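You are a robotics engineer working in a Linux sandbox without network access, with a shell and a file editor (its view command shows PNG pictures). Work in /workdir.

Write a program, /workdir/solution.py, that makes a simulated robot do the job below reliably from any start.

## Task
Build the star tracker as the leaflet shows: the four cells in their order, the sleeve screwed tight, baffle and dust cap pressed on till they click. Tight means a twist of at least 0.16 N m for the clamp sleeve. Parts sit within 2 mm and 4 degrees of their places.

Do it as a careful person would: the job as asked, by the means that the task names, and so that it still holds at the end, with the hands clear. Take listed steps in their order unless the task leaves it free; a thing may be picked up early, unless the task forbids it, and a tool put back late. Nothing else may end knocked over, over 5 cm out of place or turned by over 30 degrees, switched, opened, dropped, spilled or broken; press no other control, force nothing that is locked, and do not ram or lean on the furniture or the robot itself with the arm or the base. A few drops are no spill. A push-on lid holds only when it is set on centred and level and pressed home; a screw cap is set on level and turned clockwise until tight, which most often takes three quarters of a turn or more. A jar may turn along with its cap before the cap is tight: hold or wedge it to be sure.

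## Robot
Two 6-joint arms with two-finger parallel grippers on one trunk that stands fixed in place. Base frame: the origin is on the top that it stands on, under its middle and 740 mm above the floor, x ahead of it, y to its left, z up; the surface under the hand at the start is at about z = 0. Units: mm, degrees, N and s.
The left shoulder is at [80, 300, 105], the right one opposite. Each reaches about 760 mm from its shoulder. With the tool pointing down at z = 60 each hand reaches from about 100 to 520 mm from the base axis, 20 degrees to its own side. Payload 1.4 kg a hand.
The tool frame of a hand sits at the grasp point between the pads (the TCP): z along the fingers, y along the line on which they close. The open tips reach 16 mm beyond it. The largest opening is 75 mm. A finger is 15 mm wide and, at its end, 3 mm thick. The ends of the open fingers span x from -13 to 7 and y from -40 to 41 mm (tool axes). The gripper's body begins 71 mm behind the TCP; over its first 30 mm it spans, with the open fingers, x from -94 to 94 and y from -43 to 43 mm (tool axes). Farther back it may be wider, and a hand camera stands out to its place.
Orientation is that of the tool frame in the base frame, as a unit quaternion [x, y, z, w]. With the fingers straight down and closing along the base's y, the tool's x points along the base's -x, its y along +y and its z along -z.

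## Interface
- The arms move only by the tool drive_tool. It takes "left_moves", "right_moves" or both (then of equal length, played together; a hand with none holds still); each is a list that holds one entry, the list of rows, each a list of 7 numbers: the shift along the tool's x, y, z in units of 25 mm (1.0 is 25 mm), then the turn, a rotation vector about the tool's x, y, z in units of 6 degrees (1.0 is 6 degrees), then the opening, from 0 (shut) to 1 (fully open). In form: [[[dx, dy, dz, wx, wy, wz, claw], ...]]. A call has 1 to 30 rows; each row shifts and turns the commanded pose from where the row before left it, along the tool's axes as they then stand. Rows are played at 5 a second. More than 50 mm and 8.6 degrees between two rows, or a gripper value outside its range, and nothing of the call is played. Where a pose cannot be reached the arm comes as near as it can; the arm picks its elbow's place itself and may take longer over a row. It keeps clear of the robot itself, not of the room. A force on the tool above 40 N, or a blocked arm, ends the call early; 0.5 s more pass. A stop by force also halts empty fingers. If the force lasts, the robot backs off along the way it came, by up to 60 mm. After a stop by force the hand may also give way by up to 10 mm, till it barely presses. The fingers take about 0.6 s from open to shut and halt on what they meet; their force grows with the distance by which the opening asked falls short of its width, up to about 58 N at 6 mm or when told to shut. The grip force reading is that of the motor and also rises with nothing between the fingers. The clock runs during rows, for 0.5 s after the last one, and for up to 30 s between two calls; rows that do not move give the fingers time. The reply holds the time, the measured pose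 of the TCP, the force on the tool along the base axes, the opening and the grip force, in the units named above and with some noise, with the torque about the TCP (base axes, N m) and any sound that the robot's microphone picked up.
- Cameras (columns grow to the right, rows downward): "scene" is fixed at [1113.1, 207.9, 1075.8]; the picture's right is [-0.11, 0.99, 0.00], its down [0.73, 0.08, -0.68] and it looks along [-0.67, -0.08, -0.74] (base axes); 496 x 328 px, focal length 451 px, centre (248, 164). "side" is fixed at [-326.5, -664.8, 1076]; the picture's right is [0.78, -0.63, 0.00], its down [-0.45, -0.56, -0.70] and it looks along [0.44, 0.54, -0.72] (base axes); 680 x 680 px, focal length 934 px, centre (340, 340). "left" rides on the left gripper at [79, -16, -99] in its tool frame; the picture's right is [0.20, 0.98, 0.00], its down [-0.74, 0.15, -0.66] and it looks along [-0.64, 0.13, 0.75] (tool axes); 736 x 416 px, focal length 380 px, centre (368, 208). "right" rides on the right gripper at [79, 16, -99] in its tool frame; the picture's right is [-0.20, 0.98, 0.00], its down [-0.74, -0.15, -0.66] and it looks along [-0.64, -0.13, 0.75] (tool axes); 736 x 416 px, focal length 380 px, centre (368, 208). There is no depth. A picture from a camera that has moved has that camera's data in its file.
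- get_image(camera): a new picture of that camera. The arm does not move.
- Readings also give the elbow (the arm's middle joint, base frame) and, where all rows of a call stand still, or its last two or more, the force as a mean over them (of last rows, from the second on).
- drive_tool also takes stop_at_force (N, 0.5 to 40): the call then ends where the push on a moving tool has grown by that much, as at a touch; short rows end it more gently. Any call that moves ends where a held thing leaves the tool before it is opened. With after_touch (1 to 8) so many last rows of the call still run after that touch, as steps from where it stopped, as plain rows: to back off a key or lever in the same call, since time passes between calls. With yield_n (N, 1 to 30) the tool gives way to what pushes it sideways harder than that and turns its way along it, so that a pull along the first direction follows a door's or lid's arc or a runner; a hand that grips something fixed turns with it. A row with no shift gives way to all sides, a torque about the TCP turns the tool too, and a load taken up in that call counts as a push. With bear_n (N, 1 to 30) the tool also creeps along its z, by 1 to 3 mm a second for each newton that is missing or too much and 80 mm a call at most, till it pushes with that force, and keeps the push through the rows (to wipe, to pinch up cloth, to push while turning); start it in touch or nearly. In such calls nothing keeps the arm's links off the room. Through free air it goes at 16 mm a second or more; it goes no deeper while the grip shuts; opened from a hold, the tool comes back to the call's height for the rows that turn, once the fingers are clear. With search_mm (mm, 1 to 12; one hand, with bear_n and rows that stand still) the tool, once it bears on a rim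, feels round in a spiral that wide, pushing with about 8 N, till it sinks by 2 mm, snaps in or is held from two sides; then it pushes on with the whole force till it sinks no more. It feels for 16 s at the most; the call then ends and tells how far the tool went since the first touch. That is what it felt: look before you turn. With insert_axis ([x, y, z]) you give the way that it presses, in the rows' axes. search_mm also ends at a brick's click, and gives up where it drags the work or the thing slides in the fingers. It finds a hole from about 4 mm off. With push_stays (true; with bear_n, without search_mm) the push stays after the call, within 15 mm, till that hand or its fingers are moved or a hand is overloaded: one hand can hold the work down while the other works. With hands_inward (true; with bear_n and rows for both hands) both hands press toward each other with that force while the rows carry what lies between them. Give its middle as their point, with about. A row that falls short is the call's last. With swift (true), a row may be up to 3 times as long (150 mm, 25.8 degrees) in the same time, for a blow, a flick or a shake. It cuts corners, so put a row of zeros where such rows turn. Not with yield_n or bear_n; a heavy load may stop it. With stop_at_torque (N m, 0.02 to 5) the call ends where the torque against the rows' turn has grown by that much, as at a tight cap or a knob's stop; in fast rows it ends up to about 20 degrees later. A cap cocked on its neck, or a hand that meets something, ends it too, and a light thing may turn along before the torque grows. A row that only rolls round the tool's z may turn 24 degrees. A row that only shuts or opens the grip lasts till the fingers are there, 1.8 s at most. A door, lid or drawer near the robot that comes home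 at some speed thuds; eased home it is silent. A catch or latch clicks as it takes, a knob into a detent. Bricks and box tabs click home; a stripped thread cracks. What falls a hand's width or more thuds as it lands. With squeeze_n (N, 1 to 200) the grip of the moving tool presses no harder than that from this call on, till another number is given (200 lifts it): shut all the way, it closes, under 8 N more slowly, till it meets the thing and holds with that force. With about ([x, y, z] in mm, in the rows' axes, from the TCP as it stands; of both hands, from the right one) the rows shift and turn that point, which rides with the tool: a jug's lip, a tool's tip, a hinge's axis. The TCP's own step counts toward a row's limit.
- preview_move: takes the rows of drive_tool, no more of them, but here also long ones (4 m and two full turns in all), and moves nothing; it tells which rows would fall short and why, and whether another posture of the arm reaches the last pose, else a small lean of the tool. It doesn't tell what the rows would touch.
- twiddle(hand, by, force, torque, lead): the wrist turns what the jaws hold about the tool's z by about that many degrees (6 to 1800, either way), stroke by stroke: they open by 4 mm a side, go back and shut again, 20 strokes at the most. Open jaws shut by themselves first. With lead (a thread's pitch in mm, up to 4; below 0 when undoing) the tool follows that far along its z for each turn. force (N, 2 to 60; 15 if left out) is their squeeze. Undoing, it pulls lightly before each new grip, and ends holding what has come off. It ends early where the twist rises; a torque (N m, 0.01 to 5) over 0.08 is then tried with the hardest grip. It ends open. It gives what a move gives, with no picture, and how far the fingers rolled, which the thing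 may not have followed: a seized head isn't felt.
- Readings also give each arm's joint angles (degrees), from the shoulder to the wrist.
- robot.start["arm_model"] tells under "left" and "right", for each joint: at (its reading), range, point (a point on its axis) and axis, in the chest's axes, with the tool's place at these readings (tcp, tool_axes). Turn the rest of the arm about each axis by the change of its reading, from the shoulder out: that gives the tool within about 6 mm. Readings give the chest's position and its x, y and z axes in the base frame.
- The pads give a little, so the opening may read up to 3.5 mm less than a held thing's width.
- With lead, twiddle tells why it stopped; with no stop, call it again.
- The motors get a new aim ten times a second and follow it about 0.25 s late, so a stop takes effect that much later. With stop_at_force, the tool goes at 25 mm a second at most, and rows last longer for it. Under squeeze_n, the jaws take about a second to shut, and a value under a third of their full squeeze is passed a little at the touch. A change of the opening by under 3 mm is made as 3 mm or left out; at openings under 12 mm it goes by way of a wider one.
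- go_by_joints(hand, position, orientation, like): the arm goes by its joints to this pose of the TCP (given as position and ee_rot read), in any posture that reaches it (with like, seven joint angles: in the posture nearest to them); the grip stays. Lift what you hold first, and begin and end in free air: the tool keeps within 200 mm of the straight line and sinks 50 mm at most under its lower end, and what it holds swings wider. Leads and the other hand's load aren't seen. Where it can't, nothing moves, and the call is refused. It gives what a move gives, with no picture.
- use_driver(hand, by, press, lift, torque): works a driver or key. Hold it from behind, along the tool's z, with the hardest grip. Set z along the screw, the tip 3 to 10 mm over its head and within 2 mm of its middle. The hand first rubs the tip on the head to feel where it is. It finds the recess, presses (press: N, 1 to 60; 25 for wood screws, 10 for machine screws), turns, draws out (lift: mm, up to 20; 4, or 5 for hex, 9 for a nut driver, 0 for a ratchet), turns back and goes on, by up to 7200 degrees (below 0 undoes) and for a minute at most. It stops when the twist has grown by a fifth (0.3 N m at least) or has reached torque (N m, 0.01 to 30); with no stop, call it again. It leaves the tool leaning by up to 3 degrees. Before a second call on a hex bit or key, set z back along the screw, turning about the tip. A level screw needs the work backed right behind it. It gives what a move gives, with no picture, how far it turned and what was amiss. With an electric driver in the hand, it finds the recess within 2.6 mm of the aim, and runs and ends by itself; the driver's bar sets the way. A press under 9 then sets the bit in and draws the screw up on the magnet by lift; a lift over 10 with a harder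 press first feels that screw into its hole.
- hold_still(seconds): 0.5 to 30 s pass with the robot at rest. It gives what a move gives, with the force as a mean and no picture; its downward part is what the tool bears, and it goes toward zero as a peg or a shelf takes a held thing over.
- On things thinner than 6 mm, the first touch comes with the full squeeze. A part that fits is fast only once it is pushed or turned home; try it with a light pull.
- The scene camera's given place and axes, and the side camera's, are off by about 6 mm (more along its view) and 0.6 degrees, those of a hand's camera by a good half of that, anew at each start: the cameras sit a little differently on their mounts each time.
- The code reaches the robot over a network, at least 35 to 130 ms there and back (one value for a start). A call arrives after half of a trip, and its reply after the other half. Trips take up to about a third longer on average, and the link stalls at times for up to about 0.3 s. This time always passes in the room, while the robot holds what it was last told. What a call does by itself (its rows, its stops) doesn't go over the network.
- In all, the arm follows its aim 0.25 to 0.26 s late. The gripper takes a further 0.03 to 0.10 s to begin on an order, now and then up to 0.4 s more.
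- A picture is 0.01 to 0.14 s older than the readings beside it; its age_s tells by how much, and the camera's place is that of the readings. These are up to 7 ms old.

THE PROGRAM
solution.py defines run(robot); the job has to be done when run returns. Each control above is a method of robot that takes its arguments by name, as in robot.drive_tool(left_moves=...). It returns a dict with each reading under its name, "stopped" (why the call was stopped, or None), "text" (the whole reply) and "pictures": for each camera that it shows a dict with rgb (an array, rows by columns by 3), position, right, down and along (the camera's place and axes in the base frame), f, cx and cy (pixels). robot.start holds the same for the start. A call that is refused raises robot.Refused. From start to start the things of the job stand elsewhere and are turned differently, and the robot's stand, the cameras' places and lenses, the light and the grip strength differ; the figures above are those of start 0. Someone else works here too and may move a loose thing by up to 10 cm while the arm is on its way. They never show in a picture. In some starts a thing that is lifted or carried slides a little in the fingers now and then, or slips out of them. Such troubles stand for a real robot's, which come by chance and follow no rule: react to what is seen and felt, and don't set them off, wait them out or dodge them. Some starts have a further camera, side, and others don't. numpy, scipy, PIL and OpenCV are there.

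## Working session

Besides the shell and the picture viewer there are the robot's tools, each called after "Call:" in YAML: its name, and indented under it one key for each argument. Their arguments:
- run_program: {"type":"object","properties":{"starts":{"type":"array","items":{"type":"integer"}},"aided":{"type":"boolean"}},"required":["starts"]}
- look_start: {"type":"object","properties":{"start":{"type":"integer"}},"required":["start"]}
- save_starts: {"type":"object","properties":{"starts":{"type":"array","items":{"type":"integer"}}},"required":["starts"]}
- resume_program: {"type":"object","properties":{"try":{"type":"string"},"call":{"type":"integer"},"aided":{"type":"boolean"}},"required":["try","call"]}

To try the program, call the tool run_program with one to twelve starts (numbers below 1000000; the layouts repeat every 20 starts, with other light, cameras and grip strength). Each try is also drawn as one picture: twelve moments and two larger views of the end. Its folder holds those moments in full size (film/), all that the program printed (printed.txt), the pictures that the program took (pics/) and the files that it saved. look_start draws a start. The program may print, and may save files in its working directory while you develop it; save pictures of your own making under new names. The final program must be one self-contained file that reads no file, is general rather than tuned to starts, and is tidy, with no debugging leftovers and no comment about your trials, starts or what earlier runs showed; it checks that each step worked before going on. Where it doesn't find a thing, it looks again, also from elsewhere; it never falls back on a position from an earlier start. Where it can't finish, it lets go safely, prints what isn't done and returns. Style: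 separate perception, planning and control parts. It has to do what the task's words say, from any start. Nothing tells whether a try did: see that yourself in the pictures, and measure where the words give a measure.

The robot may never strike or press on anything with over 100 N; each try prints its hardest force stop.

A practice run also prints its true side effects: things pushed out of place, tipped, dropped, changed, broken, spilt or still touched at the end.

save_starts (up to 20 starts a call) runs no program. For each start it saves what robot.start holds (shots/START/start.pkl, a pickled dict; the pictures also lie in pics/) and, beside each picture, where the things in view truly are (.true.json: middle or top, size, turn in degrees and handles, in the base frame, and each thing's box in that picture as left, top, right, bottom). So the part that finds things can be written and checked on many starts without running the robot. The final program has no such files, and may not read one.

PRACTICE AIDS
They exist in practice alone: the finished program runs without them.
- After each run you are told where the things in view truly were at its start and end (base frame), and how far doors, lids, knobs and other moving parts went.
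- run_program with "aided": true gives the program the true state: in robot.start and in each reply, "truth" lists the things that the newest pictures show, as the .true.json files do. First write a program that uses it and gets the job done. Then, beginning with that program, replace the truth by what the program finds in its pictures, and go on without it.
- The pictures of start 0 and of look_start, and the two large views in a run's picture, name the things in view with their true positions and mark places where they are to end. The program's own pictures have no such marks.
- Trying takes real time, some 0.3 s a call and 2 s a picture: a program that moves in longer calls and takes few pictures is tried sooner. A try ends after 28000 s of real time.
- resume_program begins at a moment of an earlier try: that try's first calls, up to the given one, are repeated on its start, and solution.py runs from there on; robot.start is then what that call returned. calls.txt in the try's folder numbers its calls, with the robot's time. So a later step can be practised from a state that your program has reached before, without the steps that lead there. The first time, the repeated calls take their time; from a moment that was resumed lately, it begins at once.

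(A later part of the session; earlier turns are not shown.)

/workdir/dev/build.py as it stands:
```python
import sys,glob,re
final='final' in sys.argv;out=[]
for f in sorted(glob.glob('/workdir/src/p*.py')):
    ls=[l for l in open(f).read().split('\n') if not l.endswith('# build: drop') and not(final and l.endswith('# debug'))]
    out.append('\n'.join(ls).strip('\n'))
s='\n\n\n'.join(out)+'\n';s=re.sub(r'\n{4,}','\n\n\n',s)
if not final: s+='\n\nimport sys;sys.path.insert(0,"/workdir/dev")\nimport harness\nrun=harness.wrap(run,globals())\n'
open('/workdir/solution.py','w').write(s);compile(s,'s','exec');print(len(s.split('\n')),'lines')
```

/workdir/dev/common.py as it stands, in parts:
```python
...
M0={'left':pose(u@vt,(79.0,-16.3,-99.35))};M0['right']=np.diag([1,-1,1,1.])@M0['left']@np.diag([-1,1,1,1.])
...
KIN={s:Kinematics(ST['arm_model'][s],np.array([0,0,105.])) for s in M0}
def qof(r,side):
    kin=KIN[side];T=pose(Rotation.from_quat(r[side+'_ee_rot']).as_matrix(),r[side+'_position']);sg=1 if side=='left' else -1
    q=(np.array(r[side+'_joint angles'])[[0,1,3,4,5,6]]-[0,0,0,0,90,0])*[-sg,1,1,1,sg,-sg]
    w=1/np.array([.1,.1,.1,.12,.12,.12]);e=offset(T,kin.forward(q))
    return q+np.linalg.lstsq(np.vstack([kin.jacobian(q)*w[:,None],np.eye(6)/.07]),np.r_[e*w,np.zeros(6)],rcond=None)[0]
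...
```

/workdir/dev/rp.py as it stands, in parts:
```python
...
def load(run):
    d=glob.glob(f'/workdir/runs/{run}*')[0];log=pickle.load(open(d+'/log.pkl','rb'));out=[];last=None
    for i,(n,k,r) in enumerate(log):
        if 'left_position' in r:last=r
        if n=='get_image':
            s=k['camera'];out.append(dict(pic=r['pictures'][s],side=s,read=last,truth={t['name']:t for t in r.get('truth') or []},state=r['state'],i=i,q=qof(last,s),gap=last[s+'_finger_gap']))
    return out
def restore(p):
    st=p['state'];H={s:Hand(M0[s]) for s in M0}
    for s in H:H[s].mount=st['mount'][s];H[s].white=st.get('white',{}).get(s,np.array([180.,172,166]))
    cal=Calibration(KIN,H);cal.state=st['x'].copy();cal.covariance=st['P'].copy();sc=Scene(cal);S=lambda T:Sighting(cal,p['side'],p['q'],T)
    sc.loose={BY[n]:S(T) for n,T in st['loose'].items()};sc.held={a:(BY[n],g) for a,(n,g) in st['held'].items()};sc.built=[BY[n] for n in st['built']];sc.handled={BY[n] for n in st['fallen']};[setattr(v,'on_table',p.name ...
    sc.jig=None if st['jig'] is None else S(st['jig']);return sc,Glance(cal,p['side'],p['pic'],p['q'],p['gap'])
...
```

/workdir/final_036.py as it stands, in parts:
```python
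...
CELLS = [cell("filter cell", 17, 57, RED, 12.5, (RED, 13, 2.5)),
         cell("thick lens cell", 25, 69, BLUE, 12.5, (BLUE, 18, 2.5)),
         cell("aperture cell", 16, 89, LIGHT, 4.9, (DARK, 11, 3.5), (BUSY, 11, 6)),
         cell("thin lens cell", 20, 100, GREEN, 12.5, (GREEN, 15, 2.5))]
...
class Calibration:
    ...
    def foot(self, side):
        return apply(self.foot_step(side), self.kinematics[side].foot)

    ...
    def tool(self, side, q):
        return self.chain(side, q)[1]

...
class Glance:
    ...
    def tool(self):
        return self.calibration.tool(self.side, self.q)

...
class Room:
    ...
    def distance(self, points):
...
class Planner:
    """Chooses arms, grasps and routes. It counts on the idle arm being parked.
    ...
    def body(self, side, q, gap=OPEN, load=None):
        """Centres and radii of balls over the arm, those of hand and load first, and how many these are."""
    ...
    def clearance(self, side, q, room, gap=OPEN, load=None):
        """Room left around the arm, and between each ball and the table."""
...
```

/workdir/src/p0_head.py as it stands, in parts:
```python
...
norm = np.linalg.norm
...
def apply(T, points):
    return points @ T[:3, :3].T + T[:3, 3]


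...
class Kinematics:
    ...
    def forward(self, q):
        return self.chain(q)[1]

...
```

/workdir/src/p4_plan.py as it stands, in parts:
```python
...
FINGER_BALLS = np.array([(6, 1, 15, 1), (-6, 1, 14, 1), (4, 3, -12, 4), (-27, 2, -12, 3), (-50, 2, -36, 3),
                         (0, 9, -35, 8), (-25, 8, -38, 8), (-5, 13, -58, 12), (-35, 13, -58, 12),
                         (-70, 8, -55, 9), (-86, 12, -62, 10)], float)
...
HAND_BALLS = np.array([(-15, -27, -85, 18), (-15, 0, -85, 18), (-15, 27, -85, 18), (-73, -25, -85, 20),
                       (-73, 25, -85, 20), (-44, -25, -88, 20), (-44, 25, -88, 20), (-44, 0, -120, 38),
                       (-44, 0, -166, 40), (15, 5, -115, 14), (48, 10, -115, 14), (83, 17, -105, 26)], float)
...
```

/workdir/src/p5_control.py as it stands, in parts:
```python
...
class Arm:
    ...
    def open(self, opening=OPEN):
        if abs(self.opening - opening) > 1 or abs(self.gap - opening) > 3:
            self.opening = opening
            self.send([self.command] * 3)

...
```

```bash
cd /workdir; ls runs/036_start115 runs/036_start115/film | head -40; grep -n -iE "reach|refus|no way|joints" runs/036_start115/calls.txt | cut -c1-400 | head -20; echo; grep -n -iE "reach|refus|no way|joints" runs/036_start119/calls.txt | cut -c1-400 | head; sed -n 1,5p runs/036_start115/calls.txt | cut -c1-300
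```

```text
runs/036_start115:
calls.txt
film
film.png
pics
printed.txt
solution.py

runs/036_start115/film:
00_0s.png
01_27s.png
02_88s.png
03_138s.png
04_183s.png
05_233s.png
06_306s.png
07_380s.png
08_470s.png
09_581s.png
10_758s.png
11_899s.png
58:58 151.1 s go_by_joints
71:71 181.2 s go_by_joints
85:85 209.6 s go_by_joints

383:383 620.5 s go_by_joints
1 3.0 s drive_tool
2 6.0 s drive_tool
3 9.4 s drive_tool
4 9.5 s get_image
5 12.5 s drive_tool
```

View /workdir/runs/036_start115/film.png

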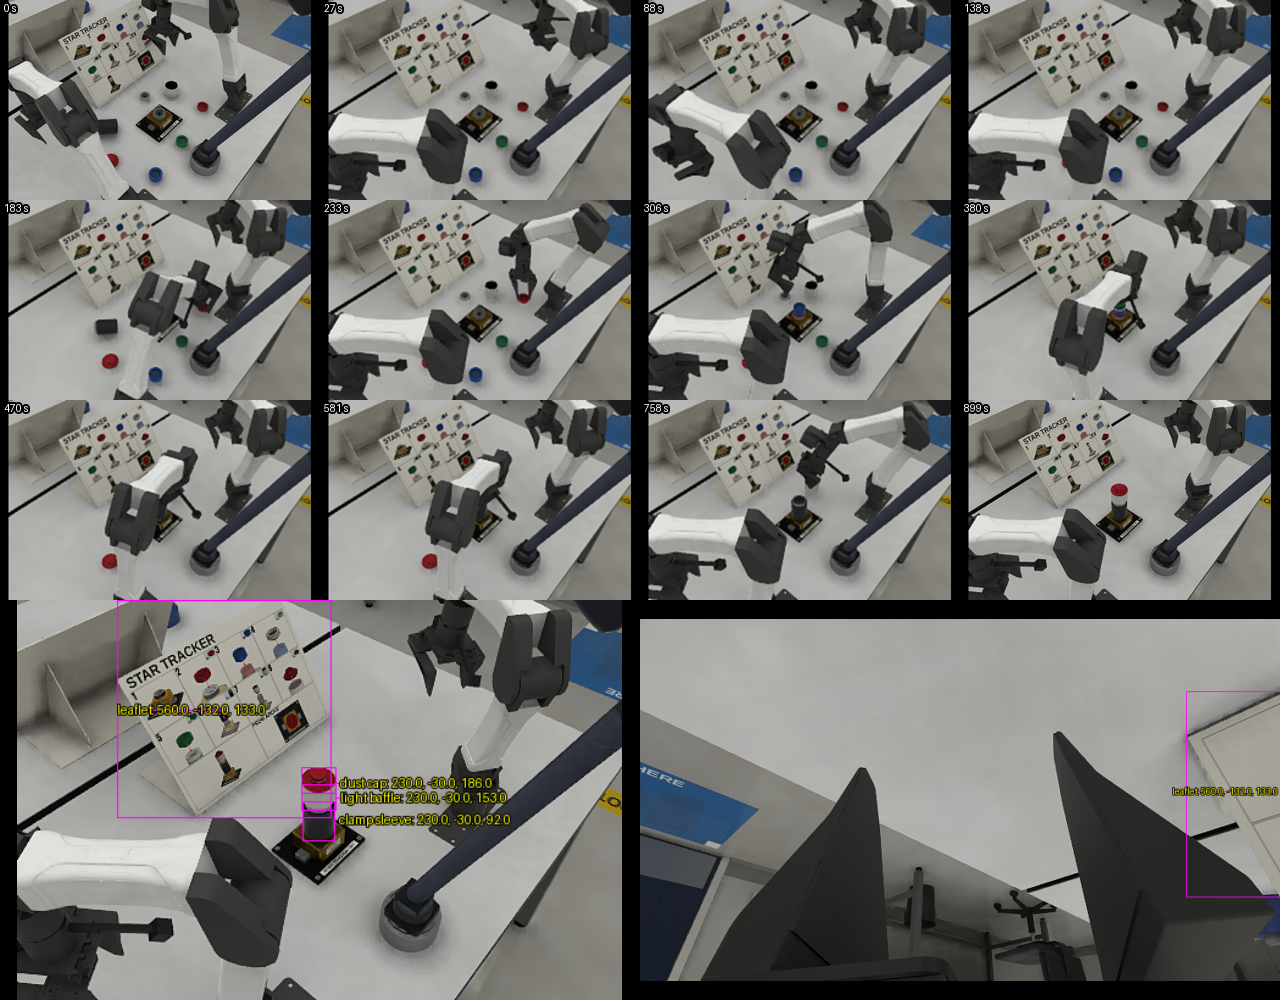

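```bash
cd /workdir; python3 dev/build.py
```

```text
2064 lines
```

Call:
run_program:
  starts: [115,119]
  aided: true

```text
start 115: the program ran to its end; ended at 804 s after 474 calls; force stops 0; side effects: none; picture: runs/037_start115/film.png
truly, at the start (base frame, mm): filter cell middle [147.0, -199.0, 9.0], turned 100.0 degrees; thick lens cell middle [91.0, 148.0, 13.0], turned -178.0 degrees; aperture cell middle [363.0, -90.0, 8.0], turned 156.0 degrees; thin lens cell middle [107.0, -13.0, 10.0], turned -39.0 degrees; clamp sleeve middle [352.0, 128.0, 28.0], turned -134.0 degrees; light baffle middle [292.0, -177.0, 28.0], turned 97.0 degrees; dust cap middle [245.0, 209.0, 12.0], turned -106.0 degrees; leaflet middle [560.0, -132.0, 133.0], turned -90.0 degrees
truly, at the end (base frame, mm): filter cell middle [230.0, -30.0, 66.0], turned 161.0 degrees; thick lens cell middle [230.0, -30.0, 82.0], turned 139.0 degrees; aperture cell middle [230.0, -30.0, 97.0], turned -173.0 degrees; thin lens cell middle [230.0, -30.0, 110.0], turned 6.0 degrees; clamp sleeve middle [230.0, -30.0, 92.0], turned 105.0 degrees; light baffle middle [230.0, -30.0, 153.0], turned 122.0 degrees; dust cap middle [230.0, -30.0, 186.0], turned -119.0 degrees
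END 803.6 calls 475 pics 97 cpu 158

start 119: the program ran to its end; ended at 711 s after 429 calls; force stops 0; side effects: none; picture: runs/037_start119/film.png
truly, at the start (base frame, mm): filter cell middle [329.0, -349.0, 9.0], turned -99.0 degrees; thick lens cell middle [240.0, -11.0, 13.0], turned 31.0 degrees; aperture cell middle [425.0, 114.0, 8.0], turned 131.0 degrees; thin lens cell middle [406.0, -126.0, 10.0], turned 20.0 degrees; clamp sleeve middle [444.0, -22.0, 28.0], turned 66.0 degrees; light baffle middle [156.0, -237.0, 28.0], turned -165.0 degrees; dust cap middle [117.0, 140.0, 12.0], turned -32.0 degrees; leaflet middle [608.0, -271.0, 133.0], turned -89.0 degrees
truly, at the end (base frame, mm): filter cell middle [280.0, -180.0, 66.0], turned -99.0 degrees; thick lens cell middle [279.0, -180.0, 82.0], turned 0.0 degrees; aperture cell middle [279.0, -180.0, 97.0], turned 115.0 degrees; thin lens cell middle [279.0, -180.0, 110.0], turned -27.0 degrees; clamp sleeve middle [280.0, -180.0, 92.0], turned -110.0 degrees; light baffle middle [280.0, -180.0, 153.0], turned -120.0 degrees; dust cap middle [280.0, -180.0, 186.0], turned -108.0 degrees; leaflet middle [608.0, -271.0, 133.0], turned -89.0 degrees
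END 710.7 calls 430 pics 74 cpu 129
```

```bash
cd /workdir; cp final_036.py solution.py; for s in 115 119; do echo "#### $s"; grep -nE -B4 "STOP|TROUBLE" runs/037_start$s/out.txt | cut -c1-420 | head -70; done
```

```text
#### 115
#### 119
```

```bash
cd /workdir; sed -n 52,88p runs/036_start115/calls.txt | tr '\n' ';'; echo; sed -n 376,386p runs/036_start119/calls.txt | tr '\n' ';'; cat > solution.py <<'E'
def run(robot):
    s=robot.start
    print([l for l in s["text"].split("\n") if "reach" in l or "stop" in l])
    for k in("left_joint angles","right_joint angles","left_position","right_position"):print(k,s[k])
E
```

```text
52 144.2 s get_image;53 146.2 s drive_tool;54 146.2 s get_image;55 147.6 s drive_tool;56 149.4 s drive_tool;57 150.3 s drive_tool;58 151.1 s go_by_joints;59 153.3 s drive_tool;60 159.7 s drive_tool;61 162.1 s drive_tool;62 164.2 s drive_tool;63 167.3 s drive_tool;64 173.3 s drive_tool;65 173.4 s get_image;66 175.6 s drive_tool;67 177.4 s drive_tool;68 177.6 s get_image;69 179.6 s drive_tool;70 180.4 s drive_tool;71 181.2 s go_by_joints;72 182.6 s drive_tool;73 184.8 s drive_tool;74 190.9 s drive_tool;75 195.3 s drive_tool;76 195.4 s get_image;77 199.8 s drive_tool;78 201.4 s drive_tool;79 201.5 s get_image;80 203.6 s drive_tool;81 204.8 s drive_tool;82 206.7 s drive_tool;83 208.0 s drive_tool;84 208.8 s drive_tool;85 209.6 s go_by_joints;86 211.0 s drive_tool;87 213.4 s drive_tool;88 220.7 s drive_tool;
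376 613.4 s drive_tool;377 614.7 s drive_tool;378 614.8 s get_image;379 616.5 s drive_tool;380 617.7 s drive_tool;381 617.8 s get_image;382 619.7 s drive_tool;383 620.5 s go_by_joints;384 622.9 s drive_tool;385 628.7 s drive_tool;386 632.4 s drive_tool;
```

Call:
resume_program:
  try: "036_start115"
  call: 57

```text
start 115: the program ran to its end; ended at 150 s after 0 calls; force stops 0; side effects: none; picture: runs/038_start115/film.png
truly, at the start (base frame, mm): filter cell middle [147.0, -199.0, 9.0], turned 100.0 degrees; thick lens cell middle [91.0, 148.0, 13.0], turned -178.0 degrees; aperture cell middle [363.0, -90.0, 8.0], turned 156.0 degrees; thin lens cell middle [107.0, -13.0, 10.0], turned -39.0 degrees; clamp sleeve middle [352.0, 128.0, 28.0], turned -134.0 degrees; light baffle middle [292.0, -177.0, 28.0], turned 97.0 degrees; dust cap middle [245.0, 209.0, 12.0], turned -106.0 degrees; leaflet middle [560.0, -132.0, 133.0], turned -90.0 degrees
truly, at the end (base frame, mm): filter cell middle [147.0, -199.0, 9.0], turned 100.0 degrees; thick lens cell middle [91.0, 148.0, 13.0], turned -178.0 degrees; aperture cell middle [363.0, -90.0, 8.0], turned 156.0 degrees; thin lens cell middle [107.0, -13.0, 10.0], turned -39.0 degrees; clamp sleeve middle [352.0, 128.0, 28.0], turned -134.0 degrees; light baffle middle [292.0, -177.0, 28.0], turned 97.0 degrees; dust cap middle [245.0, 209.0, 12.0], turned -106.0 degrees; leaflet middle [560.0, -132.0, 133.0], turned -90.0 degrees
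["left hand out of reach, approached as far as the arm can: row 1 (row 1: the arm would meet the robot's body; short by 6.0 mm and 2.0 degrees)"]
left_joint angles [77.0, 45.5, 0.0, 62.4, 52.4, 65.5, -54.8]
right_joint angles [-35.0, -12.6, 0.0, 107.1, 78.0, 90.2, 0.3]
left_position [140.8, -212.1, 37.2]
right_position [222.9, -414.4, 159.4]
```

Call:
resume_program:
  try: "036_start115"
  call: 84

```text
start 115: the program ran to its end; ended at 209 s after 0 calls; force stops 0; side effects: none; picture: runs/039_start115/film.png
truly, at the start (base frame, mm): filter cell middle [147.0, -199.0, 9.0], turned 100.0 degrees; thick lens cell middle [91.0, 148.0, 13.0], turned -178.0 degrees; aperture cell middle [363.0, -90.0, 8.0], turned 156.0 degrees; thin lens cell middle [107.0, -13.0, 10.0], turned -39.0 degrees; clamp sleeve middle [352.0, 128.0, 28.0], turned -134.0 degrees; light baffle middle [292.0, -177.0, 28.0], turned 97.0 degrees; dust cap middle [245.0, 209.0, 12.0], turned -106.0 degrees; leaflet middle [560.0, -132.0, 133.0], turned -90.0 degrees
truly, at the end (base frame, mm): filter cell middle [147.0, -199.0, 9.0], turned 100.0 degrees; thick lens cell middle [91.0, 148.0, 13.0], turned -178.0 degrees; aperture cell middle [363.0, -90.0, 8.0], turned 156.0 degrees; thin lens cell middle [107.0, -13.0, 10.0], turned -39.0 degrees; clamp sleeve middle [352.0, 128.0, 28.0], turned -134.0 degrees; light baffle middle [292.0, -177.0, 28.0], turned 97.0 degrees; dust cap middle [245.0, 209.0, 12.0], turned -106.0 degrees; leaflet middle [560.0, -132.0, 133.0], turned -90.0 degrees
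["right hand out of reach, approached as far as the arm can: row 1 (row 1: the arm would meet the robot's body; short by 5.0 mm and 1.0 degrees)"]
left_joint angles [-34.9, -13.6, 0.0, 107.3, 78.1, 90.6, 0.6]
right_joint angles [48.9, -24.2, 0.0, 146.5, 57.0, 83.8, -49.0]
left_position [220.8, 413.8, 161.8]
right_position [153.6, -215.5, 22.4]
```

Call:
resume_program:
  try: "036_start119"
  call: 382

```text
start 119: the program ran to its end; ended at 620 s after 0 calls; force stops 0; side effects: none; picture: runs/040_start119/film.png
truly, at the start (base frame, mm): filter cell middle [329.0, -349.0, 9.0], turned -99.0 degrees; thick lens cell middle [240.0, -11.0, 13.0], turned 31.0 degrees; aperture cell middle [425.0, 114.0, 8.0], turned 131.0 degrees; thin lens cell middle [406.0, -126.0, 10.0], turned 20.0 degrees; clamp sleeve middle [444.0, -22.0, 28.0], turned 66.0 degrees; light baffle middle [156.0, -237.0, 28.0], turned -165.0 degrees; dust cap middle [117.0, 140.0, 12.0], turned -32.0 degrees; leaflet middle [608.0, -271.0, 133.0], turned -89.0 degrees
truly, at the end (base frame, mm): filter cell middle [280.0, -180.0, 66.0], turned -70.0 degrees; thick lens cell middle [280.0, -180.0, 82.0], turned 0.0 degrees; aperture cell middle [280.0, -180.0, 97.0], turned 118.0 degrees; thin lens cell middle [280.0, -180.0, 110.0], turned -24.0 degrees; clamp sleeve middle [280.0, -180.0, 92.0], turned -105.0 degrees; light baffle middle [280.0, -180.0, 154.0], turned -113.0 degrees; dust cap middle [117.0, 140.0, 12.0], turned -32.0 degrees; leaflet middle [608.0, -271.0, 133.0], turned -89.0 degrees
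["left hand out of reach, approached as far as the arm can: row 1 (row 1: the arm can't take that pose from this posture; short by 0.0 mm and 3.0 degrees)"]
left_joint angles [65.8, 24.2, 0.0, 76.9, 31.2, 94.9, 4.3]
right_joint angles [-34.2, -12.1, 0.0, 106.8, 77.9, 90.5, 0.8]
left_position [286.0, -177.6, 163.6]
right_position [225.8, -413.5, 158.9]
```

```bash
cd /workdir; cp final_036.py solution.py; ls runs | tail -5
```

```text
037_start115
037_start119
038_start115
039_start115
040_start119
```

```bash
cd /workdir; cat > solution.py <<'E'
def run(robot):
    print(robot.start["text"][:1500])
    for k in range(2):
        r=robot.drive_tool(left_moves=[[[0,0,0,0,0,0,robot.start["left_finger_gap"]>70 and 1 or 0]]*3]);print([l for l in r["text"].split("\n") if "reach" in l],r["left_joint angles"],r["left_finger_gap"])
E
```

```text
(no output)
```

Call:
resume_program:
  try: "036_start119"
  call: 382

```text
start 119: the program ran to its end; ended at 622 s after 2 calls; force stops 0; side effects: none; picture: runs/041_start119/film.png
truly, at the start (base frame, mm): filter cell middle [329.0, -349.0, 9.0], turned -99.0 degrees; thick lens cell middle [240.0, -11.0, 13.0], turned 31.0 degrees; aperture cell middle [425.0, 114.0, 8.0], turned 131.0 degrees; thin lens cell middle [406.0, -126.0, 10.0], turned 20.0 degrees; clamp sleeve middle [444.0, -22.0, 28.0], turned 66.0 degrees; light baffle middle [156.0, -237.0, 28.0], turned -165.0 degrees; dust cap middle [117.0, 140.0, 12.0], turned -32.0 degrees; leaflet middle [608.0, -271.0, 133.0], turned -89.0 degrees
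truly, at the end (base frame, mm): clamp sleeve middle [280.0, -180.0, 92.0], turned -105.0 degrees; light baffle middle [280.0, -180.0, 154.0], turned -113.0 degrees; dust cap middle [117.0, 140.0, 12.0], turned -32.0 degrees; leaflet middle [608.0, -271.0, 133.0], turned -89.0 degrees
t: 619.7
left_position: [286.0, -177.6, 163.6]
left_ee_rot: [0.453, 0.794, -0.201, 0.353]
left_ft_force: [-0.3, 0.8, 0.0]
left_mean force: [-0.17, 0.28, -0.53]
left_moment: [0.01, -0.03, -0.02]
left_finger_gap: 75.1
left_gripper_force: 0.1
left_joint angles: [65.8, 24.2, 0.0, 76.9, 31.2, 94.9, 4.3]
left_elbow: [113.1, 183.2, 346.0]
left hand out of reach, approached as far as the arm can: row 1 (row 1: the arm can't take that pose from this posture; short by 0.0 mm and 3.0 degrees)
right_position: [225.8, -413.5, 158.9]
right_ee_rot: [0.299, 0.952, -0.023, 0.061]
right_ft_force: [-0.1, 0.0, -0.2]
right_mean force: [-0.04, 0.34, 0.93]
right_moment: [-0.03, -0.1, 0.03]
right_finger_gap: 75.1
right_gripper_force: 0.1
right_joint angles: [-34.2, -12.1, 0.0, 106.8, 77.9, 90.5, 0.8]
right_elbow: [30.9, -280.0, 362.9]
left joints allow a turn about the tool's z of: [120.0, -110.0]
chest position: [0.2, -0.1, 105.1]
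chest axes: [[1.0, 0.0, 0.0], [0.0, 1.0, 0.0], [0.0, 0.0, 1.0]]
[] [65.8, 24.2, 0.0, 76.9, 31.2, 94.9, 4.3] 75.1
[] [65.8, 24.2, 0.0, 76.9, 31.2, 94.9, 4.3] 75.1
```

Call:
resume_program:
  try: "036_start119"
  call: 380

```text
start 119: the program ran to its end; ended at 620 s after 2 calls; force stops 0; side effects: st baffle is still touched; picture: runs/042_start119/film.png
truly, at the start (base frame, mm): filter cell middle [329.0, -349.0, 9.0], turned -99.0 degrees; thick lens cell middle [240.0, -11.0, 13.0], turned 31.0 degrees; aperture cell middle [425.0, 114.0, 8.0], turned 131.0 degrees; thin lens cell middle [406.0, -126.0, 10.0], turned 20.0 degrees; clamp sleeve middle [444.0, -22.0, 28.0], turned 66.0 degrees; light baffle middle [156.0, -237.0, 28.0], turned -165.0 degrees; dust cap middle [117.0, 140.0, 12.0], turned -32.0 degrees; leaflet middle [608.0, -271.0, 133.0], turned -89.0 degrees
truly, at the end (base frame, mm): filter cell middle [280.0, -180.0, 66.0], turned -70.0 degrees; thick lens cell middle [280.0, -180.0, 82.0], turned 0.0 degrees; aperture cell middle [280.0, -180.0, 97.0], turned 118.0 degrees; thin lens cell middle [280.0, -180.0, 110.0], turned -24.0 degrees; clamp sleeve middle [280.0, -180.0, 92.0], turned -105.0 degrees; light baffle middle [281.0, -179.0, 158.0], turned -116.0 degrees; dust cap middle [117.0, 140.0, 12.0], turned -32.0 degrees; leaflet middle [608.0, -271.0, 133.0], turned -89.0 degrees
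t: 617.7
left_position: [286.6, -177.4, 164.3]
left_ee_rot: [0.451, 0.794, -0.2, 0.354]
left_ft_force: [1.6, -3.6, 0.8]
left_mean force: [1.77, -4.14, 0.41]
left_moment: [0.07, -0.01, -0.1]
left_finger_gap: 56.4
left_gripper_force: 32.2
left_joint angles: [65.8, 24.1, 0.0, 76.9, 31.2, 95.0, 4.4]
left_elbow: [112.1, 183.2, 346.0]
right_position: [225.9, -413.5, 159.0]
right_ee_rot: [0.299, 0.952, -0.023, 0.061]
right_ft_force: [0.0, -0.1, -0.1]
right_mean force: [-0.03, 0.36, 1.01]
right_moment: [-0.03, -0.1, 0.03]
right_finger_gap: 75.1
right_gripper_force: 0.1
right_joint angles: [-34.2, -12.2, 0.0, 106.8, 77.9, 90.5, 0.8]
right_elbow: [30.9, -280.0, 362.9]
left joints allow a turn about the tool's z of: [120.0, -110.0]
chest position: [0.2, -0.1, 105.1]
chest axes: [[1.0, 0.0, 0.0], [0.0, 1.0, 0.0], [0.0, 0.0, 1.0]]
[] [65.8, 24.1, 0.0, 76.9, 31.2, 95.0, 4.4] 56.4
[] [65.8, 24.1, 0.0, 76.9, 31.1, 95.0, 4.5] 56.4
```

```bash
cd /workdir; cp final_036.py solution.py; cat runs/041_start119/printed.txt; echo ------; cat runs/042_start119/printed.txt; cd dev; cat > t81.py <<'E'
from rp import *
P=load('037_start115');sc,g=restore(P[12]);pl=Planner(sc,{'left':[],'right':[]});part=CELLS[0]
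for side,ja in(('left',[77.0, 45.5, 0.0, 62.4, 52.4, 65.5, -54.8]),('right',[48.9, -24.2, 0.0, 146.5, 57.0, 83.8, -49.0])):
    m=1 if side=='left' else -1;q=(np.delete(ja,2)-[0,0,0,0,90,0])*[-m,1,1,1,m,-m]
    room=pl.room(side,part)
    for gap in(75,57):
        c,r,h=pl.body(side,q,gap);d=room.distance(c[:-3])-r[:-3];i=d.argmin()
        print(side,gap,sc.calibration.tool(side,q)[:3,3],pl.clearance(side,q,room,gap)[0],i,c[i],d[i],sc.calibration.foot('right'),sc.calibration.kinematics['right'].foot)
E
python3 t81.py
```

```text
t: 619.7
left_position: [286.0, -177.6, 163.6]
left_ee_rot: [0.453, 0.794, -0.201, 0.353]
left_ft_force: [-0.3, 0.8, 0.0]
left_mean force: [-0.17, 0.28, -0.53]
left_moment: [0.01, -0.03, -0.02]
left_finger_gap: 75.1
left_gripper_force: 0.1
left_joint angles: [65.8, 24.2, 0.0, 76.9, 31.2, 94.9, 4.3]
left_elbow: [113.1, 183.2, 346.0]
left hand out of reach, approached as far as the arm can: row 1 (row 1: the arm can't take that pose from this posture; short by 0.0 mm and 3.0 degrees)
right_position: [225.8, -413.5, 158.9]
right_ee_rot: [0.299, 0.952, -0.023, 0.061]
right_ft_force: [-0.1, 0.0, -0.2]
right_mean force: [-0.04, 0.34, 0.93]
right_moment: [-0.03, -0.1, 0.03]
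right_finger_gap: 75.1
right_gripper_force: 0.1
right_joint angles: [-34.2, -12.1, 0.0, 106.8, 77.9, 90.5, 0.8]
right_elbow: [30.9, -280.0, 362.9]
left joints allow a turn about the tool's z of: [120.0, -110.0]
chest position: [0.2, -0.1, 105.1]
chest axes: [[1.0, 0.0, 0.0], [0.0, 1.0, 0.0], [0.0, 0.0, 1.0]]
[] [65.8, 24.2, 0.0, 76.9, 31.2, 94.9, 4.3] 75.1
[] [65.8, 24.2, 0.0, 76.9, 31.2, 94.9, 4.3] 75.1
------
t: 617.7
left_position: [286.6, -177.4, 164.3]
left_ee_rot: [0.451, 0.794, -0.2, 0.354]
left_ft_force: [1.6, -3.6, 0.8]
left_mean force: [1.77, -4.14, 0.41]
left_moment: [0.07, -0.01, -0.1]
left_finger_gap: 56.4
left_gripper_force: 32.2
left_joint angles: [65.8, 24.1, 0.0, 76.9, 31.2, 95.0, 4.4]
left_elbow: [112.1, 183.2, 346.0]
right_position: [225.9, -413.5, 159.0]
right_ee_rot: [0.299, 0.952, -0.023, 0.061]
right_ft_force: [0.0, -0.1, -0.1]
right_mean force: [-0.03, 0.36, 1.01]
right_moment: [-0.03, -0.1, 0.03]
right_finger_gap: 75.1
right_gripper_force: 0.1
right_joint angles: [-34.2, -12.2, 0.0, 106.8, 77.9, 90.5, 0.8]
right_elbow: [30.9, -280.0, 362.9]
left joints allow a turn about the tool's z of: [120.0, -110.0]
chest position: [0.2, -0.1, 105.1]
chest axes: [[1.0, 0.0, 0.0], [0.0, 1.0, 0.0], [0.0, 0.0, 1.0]]
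[] [65.8, 24.1, 0.0, 76.9, 31.2, 95.0, 4.4] 56.4
[] [65.8, 24.1, 0.0, 76.9, 31.1, 95.0, 4.5] 56.4
left 75 [ 154.3 -197.3   27.1] 16.965649484586642 33 [229.  -98.1  79.9] 16.965649484586642 [  46.9 -300.4    3.1] [  60. -300.    0.]
left 57 [ 154.3 -197.3   27.1] 16.965649484586642 33 [229.  -98.1  79.9] 16.965649484586642 [  46.9 -300.4    3.1] [  60. -300.    0.]
right 75 [ 157.2 -197.3   26.5] 10.693826853873286 6 [ 107.5 -189.6   66.7] 10.693826853873286 [  46.9 -300.4    3.1] [  60. -300.    0.]
right 57 [ 157.2 -197.3   26.5] 19.32703376844491 8 [ 109.3 -181.6   87.9] 19.32703376844491 [  46.9 -300.4    3.1] [  60. -300.    0.]
```

```bash
cd /workdir/dev; export OMP_NUM_THREADS=1 OPENBLAS_NUM_THREADS=1; grep -l "meet the robot" ../runs/*/out.txt | head -30; grep -h "meet the robot" ../runs/*/out.txt | cut -c1-230 | head -30; ls ../runs/*/log.pkl | wc -l; du -sh ../runs; ls ../runs/030*; df -h /workdir | tail -1
```

```text
../runs/026_start67/out.txt
../runs/026_start75/out.txt
../runs/032_start95/out.txt
../runs/033_start95/out.txt
../runs/035_start95/out.txt
STOP None ["left hand out of reach, approached as far as the arm can: row 4 (row 4: the arm would meet the robot's body; short by 7.0 mm and 0.0 degrees)"]
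STOP None ["left hand out of reach, approached as far as the arm can: row 4 (row 4: the arm would meet the robot's body; short by 7.0 mm and 0.0 degrees)"]
STOP None ["left hand out of reach, approached as far as the arm can: row 3 (row 3: the arm would meet the robot's body; short by 7.0 mm and 0.0 degrees)"]
STOP None ["right hand out of reach, approached as far as the arm can: row 9 (row 9: the arm would meet the robot's body; short by 3.0 mm and 1.0 degrees)"]
STOP None ["left hand out of reach, approached as far as the arm can: row 3 (row 3: the arm would meet the robot's body; short by 6.0 mm and 2.0 degrees)"]
STOP None ["right hand out of reach, approached as far as the arm can: row 10 (row 10: the arm would meet the robot's body; short by 2.0 mm and 4.0 degrees)"]
103
11G	../runs
calls.txt
film
film.png
pics
prev.pkl
printed.txt
solution.py
/dev/vda        252G   13G   70G  15% /
```

```bash
cd /workdir/dev; export OMP_NUM_THREADS=1 OPENBLAS_NUM_THREADS=1; cat > t82.py <<'E'
from rp import *
import os
out=[]
for d in sorted(glob.glob('/workdir/runs/0[23]*/log.pkl')):
    if int(os.path.basename(os.path.dirname(d))[:3])<24: continue
    try: log=pickle.load(open(d,'rb'))
    except Exception as e: print(d,e);continue
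    for i,(n,k,r) in enumerate(log):
        if n=='drive_tool' and 'left_position' in r:
            side='left' if 'left_moves' in k else 'right'
            out.append((d.split('/')[3],i,side,qof(r,side),r[side+'_finger_gap'],"meet the robot" in r['text']))
    del log
pickle.dump(out,open('guard.pkl','wb'));print(len(out))
E
time python3 t82.py; sed -n 1,60p ../runs/030*/solution.py | tail -45; head -30 ../runs/030*/printed.txt
```

```text
25387


class Trouble(Exception):
    """A step did not work; the caller may look again and repeat it."""


# ======================================================================================
# Geometry and arm model
# ======================================================================================

UP = np.array([0.0, 0.0, 1.0])
TOOL_DOWN = np.diag([-1.0, 1.0, -1.0])


def turn(axis, degrees):
    """Rotation about the axis 0, 1 or 2; takes arrays of angles too."""
    a = np.radians(np.asarray(degrees, float))
    i, j = (axis + 1) % 3, (axis + 2) % 3
    R = np.zeros(a.shape + (3, 3))
    R[..., axis, axis] = 1
    R[..., i, i] = R[..., j, j] = np.cos(a)
    R[..., j, i] = np.sin(a)
    R[..., i, j] = -np.sin(a)
    return R


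def pose(R=np.eye(3), p=(0, 0, 0)):
    R, p = np.asarray(R, float), np.asarray(p, float)
    T = np.zeros(np.broadcast_shapes(R.shape[:-2], p.shape[:-1]) + (4, 4))
    T[..., :3, :3], T[..., :3, 3], T[..., 3, 3] = R, p, 1
    return T


def apply(T, points):
    return points @ T[:3, :3].T + T[:3, 3]


def shifted(T, by):
    return pose(T[..., :3, :3], T[..., :3, 3] + by)


def from_twist(x):
    """Pose from a shift and a rotation vector."""
    return pose(Rotation.from_rotvec(np.array(x[3:], float), degrees=True).as_matrix(), x[:3])

every row is in reach
every row is in reach
real	0m23.867s
user	0m14.744s
sys	0m3.927s
```

```bash
cd /workdir/dev; export OMP_NUM_THREADS=1 OPENBLAS_NUM_THREADS=1; cat > t83.py <<'E'
from rp import *
out=pickle.load(open('guard.pkl','rb'))
for side,ja in(('left',[77.0, 45.5, 0.0, 62.4, 52.4, 65.5, -54.8]),('right',[48.9, -24.2, 0.0, 146.5, 57.0, 83.8, -49.0])):
    m=1 if side=='left' else -1;out.append(('115',0,side,(np.delete(ja,2)-[0,0,0,0,90,0])*[-m,1,1,1,m,-m],75,True))
def near(side,q,gap):
    f=FINGER_BALLS+[0,gap/2,0,0];b=np.vstack([f,f*[1,-1,1,1],HAND_BALLS*[1,np.sign(M0[side][1,3]),1,1]]);T=KIN[side].forward(q);c=apply(T,b[:,:3]);best=[]
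    for s in KIN:
        l=c-KIN[s].foot;be=np.maximum(np.array([-42,-112,0])-l,l-[42,112,62]);d=norm(np.maximum(be,0),axis=1)+np.minimum(be.max(1),0)-b[:,3];i=d.argmin();best.append((d[i],s,i,l[i],T[:3,3]-KIN[s].foot))
    return min(best,key=lambda x:x[0])
R=[(near(s,q,g),run,i,s,g,bl) for run,i,s,q,g,bl in out]
print('blocked')
for r in R:
    if r[-1]:print(round(r[0][0],1),*r[0][1:],*r[1:])
print('nearest free');seen=set()
for r in sorted((r for r in R if not r[-1]),key=lambda r:r[0][0]):
    if (r[1],r[3]) in seen: continue
    seen.add((r[1],r[3]));print(round(r[0][0],1),*r[0][1:],*r[1:])
    if len(seen)>22:break
E
python3 t83.py; tail -30 ../runs/030*/solution.py
```

```text
blocked
6.1 right 14 [51.1 93.6 60.9] [ 92.9 102.6  36.2] 026_start67 31 left 75.0 True
6.8 right 11 [32.3 65.8 69.8] [60.5 93.6 82.8] 026_start75 28 left 74.8 True
2.4 right 12 [ 45.4 103.4  61.7] [ 85.3 104.3  72.6] 026_start75 32 left 75.0 True
18.0 right 33 [-25.4 117.5 105.7] [98.7 88.4 61.5] 032_start95 35 right 43.7 True
92.2 right 10 [-19.8 200.5 113.2] [ 82.9 241.1  86.8] 033_start95 150 left 57.0 True
22.0 right 33 [-25.9 118.4 109.6] [97.  87.9 63. ] 035_start95 61 right 43.7 True
-4.7 right 14 [ 40.3 105.   59.3] [80.9 88.1 37.2] 115 0 left 75 True
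-1.2 right 6 [48.  99.5 65.2] [93.5 84.3 22.4] 115 0 right 75 True
nearest free
-0.2 right 33 [ 32.9 137.8  62.4] [ 57.7 261.2  13.7] 029_start95 113 right 44.0 False
3.4 right 33 [ 65.  123.2  76.4] [156.9 220.   96.3] 032_start95 276 right 74.7 False
3.5 left 5 [  43.7 -120.4   69.6] [  93.3 -112.1   40.3] 025_start62 392 right 75.0 False
3.7 right 33 [-28.7 140.9  69.1] [ 92.7 190.2  37.4] 026_start66 398 right 26.8 False
4.0 right 11 [35.  68.8 67. ] [ 56.3 101.7  81.4] 026_start75 38 left 75.0 False
4.2 left 5 [  42.9 -120.9   70.3] [  92.  -111.4   40.7] 024_start42 418 right 74.9 False
4.7 left 5 [  44.1 -120.8   70.9] [  93.3 -112.8   41.1] 027_start82 411 right 74.6 False
5.3 right 33 [-28.1 142.4  69.5] [ 93.3 192.3  38.1] 027_start86 384 right 26.6 False
5.8 right 14 [ 50.7 113.1  53.2] [90.9 98.8 28.4] 026_start67 43 left 75.0 False
6.5 right 14 [51.5 97.  58.3] [91.8 99.2 30.1] 027_start87 29 left 74.9 False
6.8 right 12 [49.8 62.  30. ] [88.1 56.  34.4] 033_start99 359 left 69.9 False
7.4 right 13 [ 52.4 116.6  63.6] [ 38.8 154.9  52.2] 024_start52 64 right 74.6 False
7.7 right 16 [ 57.5 106.1  64.3] [106.7 104.7  33.1] 026_start70 32 left 75.1 False
7.8 right 13 [ 53.3 115.   63. ] [ 40.  153.5  51.5] 026_start72 52 right 74.9 False
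8.9 right 14 [ 53.9 112.9  59.1] [92.5 97.1 32.8] 035_start107 30 left 75.1 False
9.8 left 3 [ 53.2 -99.6  68.3] [  91.8 -113.8   41.1] 035_start102 540 right 75.0 False
10.2 left 33 [  32.9 -130.4   93.1] [ 102.4 -223.5   24.5] 026_start77 86 left 43.7 False
10.4 right 33 [ -5.1 131.9  92.4] [118.7 149.9  41.8] 026_start74 374 right 57.1 False
11.4 right 16 [ 61.4 102.   57.1] [98.9 64.2 33.6] 027_start79 351 left 75.0 False
13.0 right 14 [ 21.4 128.   57.4] [ 50.7 141.   36.9] 031_start96 50 left 44.0 False
13.7 right 16 [ 63.7 102.5  57.5] [98.3 64.4 35. ] 037_start119 346 left 70.0 False
13.9 right 33 [ 46.6 146.6  81.3] [148.5  64.4  48.8] 035_start95 688 left 56.6 False
14.8 right 15 [ 16.1 118.3  78.7] [ 57.7 154.3  30.4] 027_start81 30 left 74.9 False



def run(robot):
    import pickle
    b=Builder(robot);P=b.planner;C=b.calibration;C.state[:]=0
    C.offsets=lambda side,q:0*q
    for side, arm in b.arms.items():
        arm.follow([P.posture(side, view) for view in (DRAWN_IN, DRAWN_IN, PARK)])
    rng=np.random.default_rng(1);out=[]
    for side in OTHER:
        arm=b.arms[side];K=C.kinematics[side];room=P.room(side);room.boxes=room.boxes[:2]
        n=0
        while n<330:
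            centre=[C.foot(OTHER[side]),C.foot(side),np.zeros(3)][n%3]
            a=rng.uniform(-100,100);p=centre+turn(2,a)@[rng.uniform(70,230),0,rng.uniform(12,90)]
            T=tool_pose(p,rng.uniform(-180,180),rng.uniform(-40,66));q=K.inverse(T)
            if K.margin(q)<5: continue
            free,h=P.clearance(side,q,room)
            if not(-5<free<45) or h.min()<3: continue
            qs=K.inverse(np.array([shifted(backed(T,60),UP*90),backed(T,60),T]))
            if K.margin(qs).min()<3 or P.clearance(side,qs[:2],room)[0].min()<free-2: continue
            path=np.vstack([np.linspace(arm.command,qs[0],13),qs[1:]])
            poses=K.forward(path);steps=to_twist(inv(poses[:-1])@poses[1:])
            rows=np.c_[steps[:,:3]/25,steps[:,3:]/6,np.ones(len(steps))].tolist()
            try: r=robot.preview_move(**{side+'_moves':[rows]})['text']
            except robot.Refused as e: r='REF '+str(e)
            out.append((side,n%3,q,free,r));n+=1
    pickle.dump((out,{s:a.q for s,a in b.arms.items()},robot.start['arm_model'],robot.start['chest position'],{s:h.nominal for s,h in C.hands.items()}),open('prev.pkl','wb'))
    print(out[0][4][:300]);print(out[1][4][:300])
```

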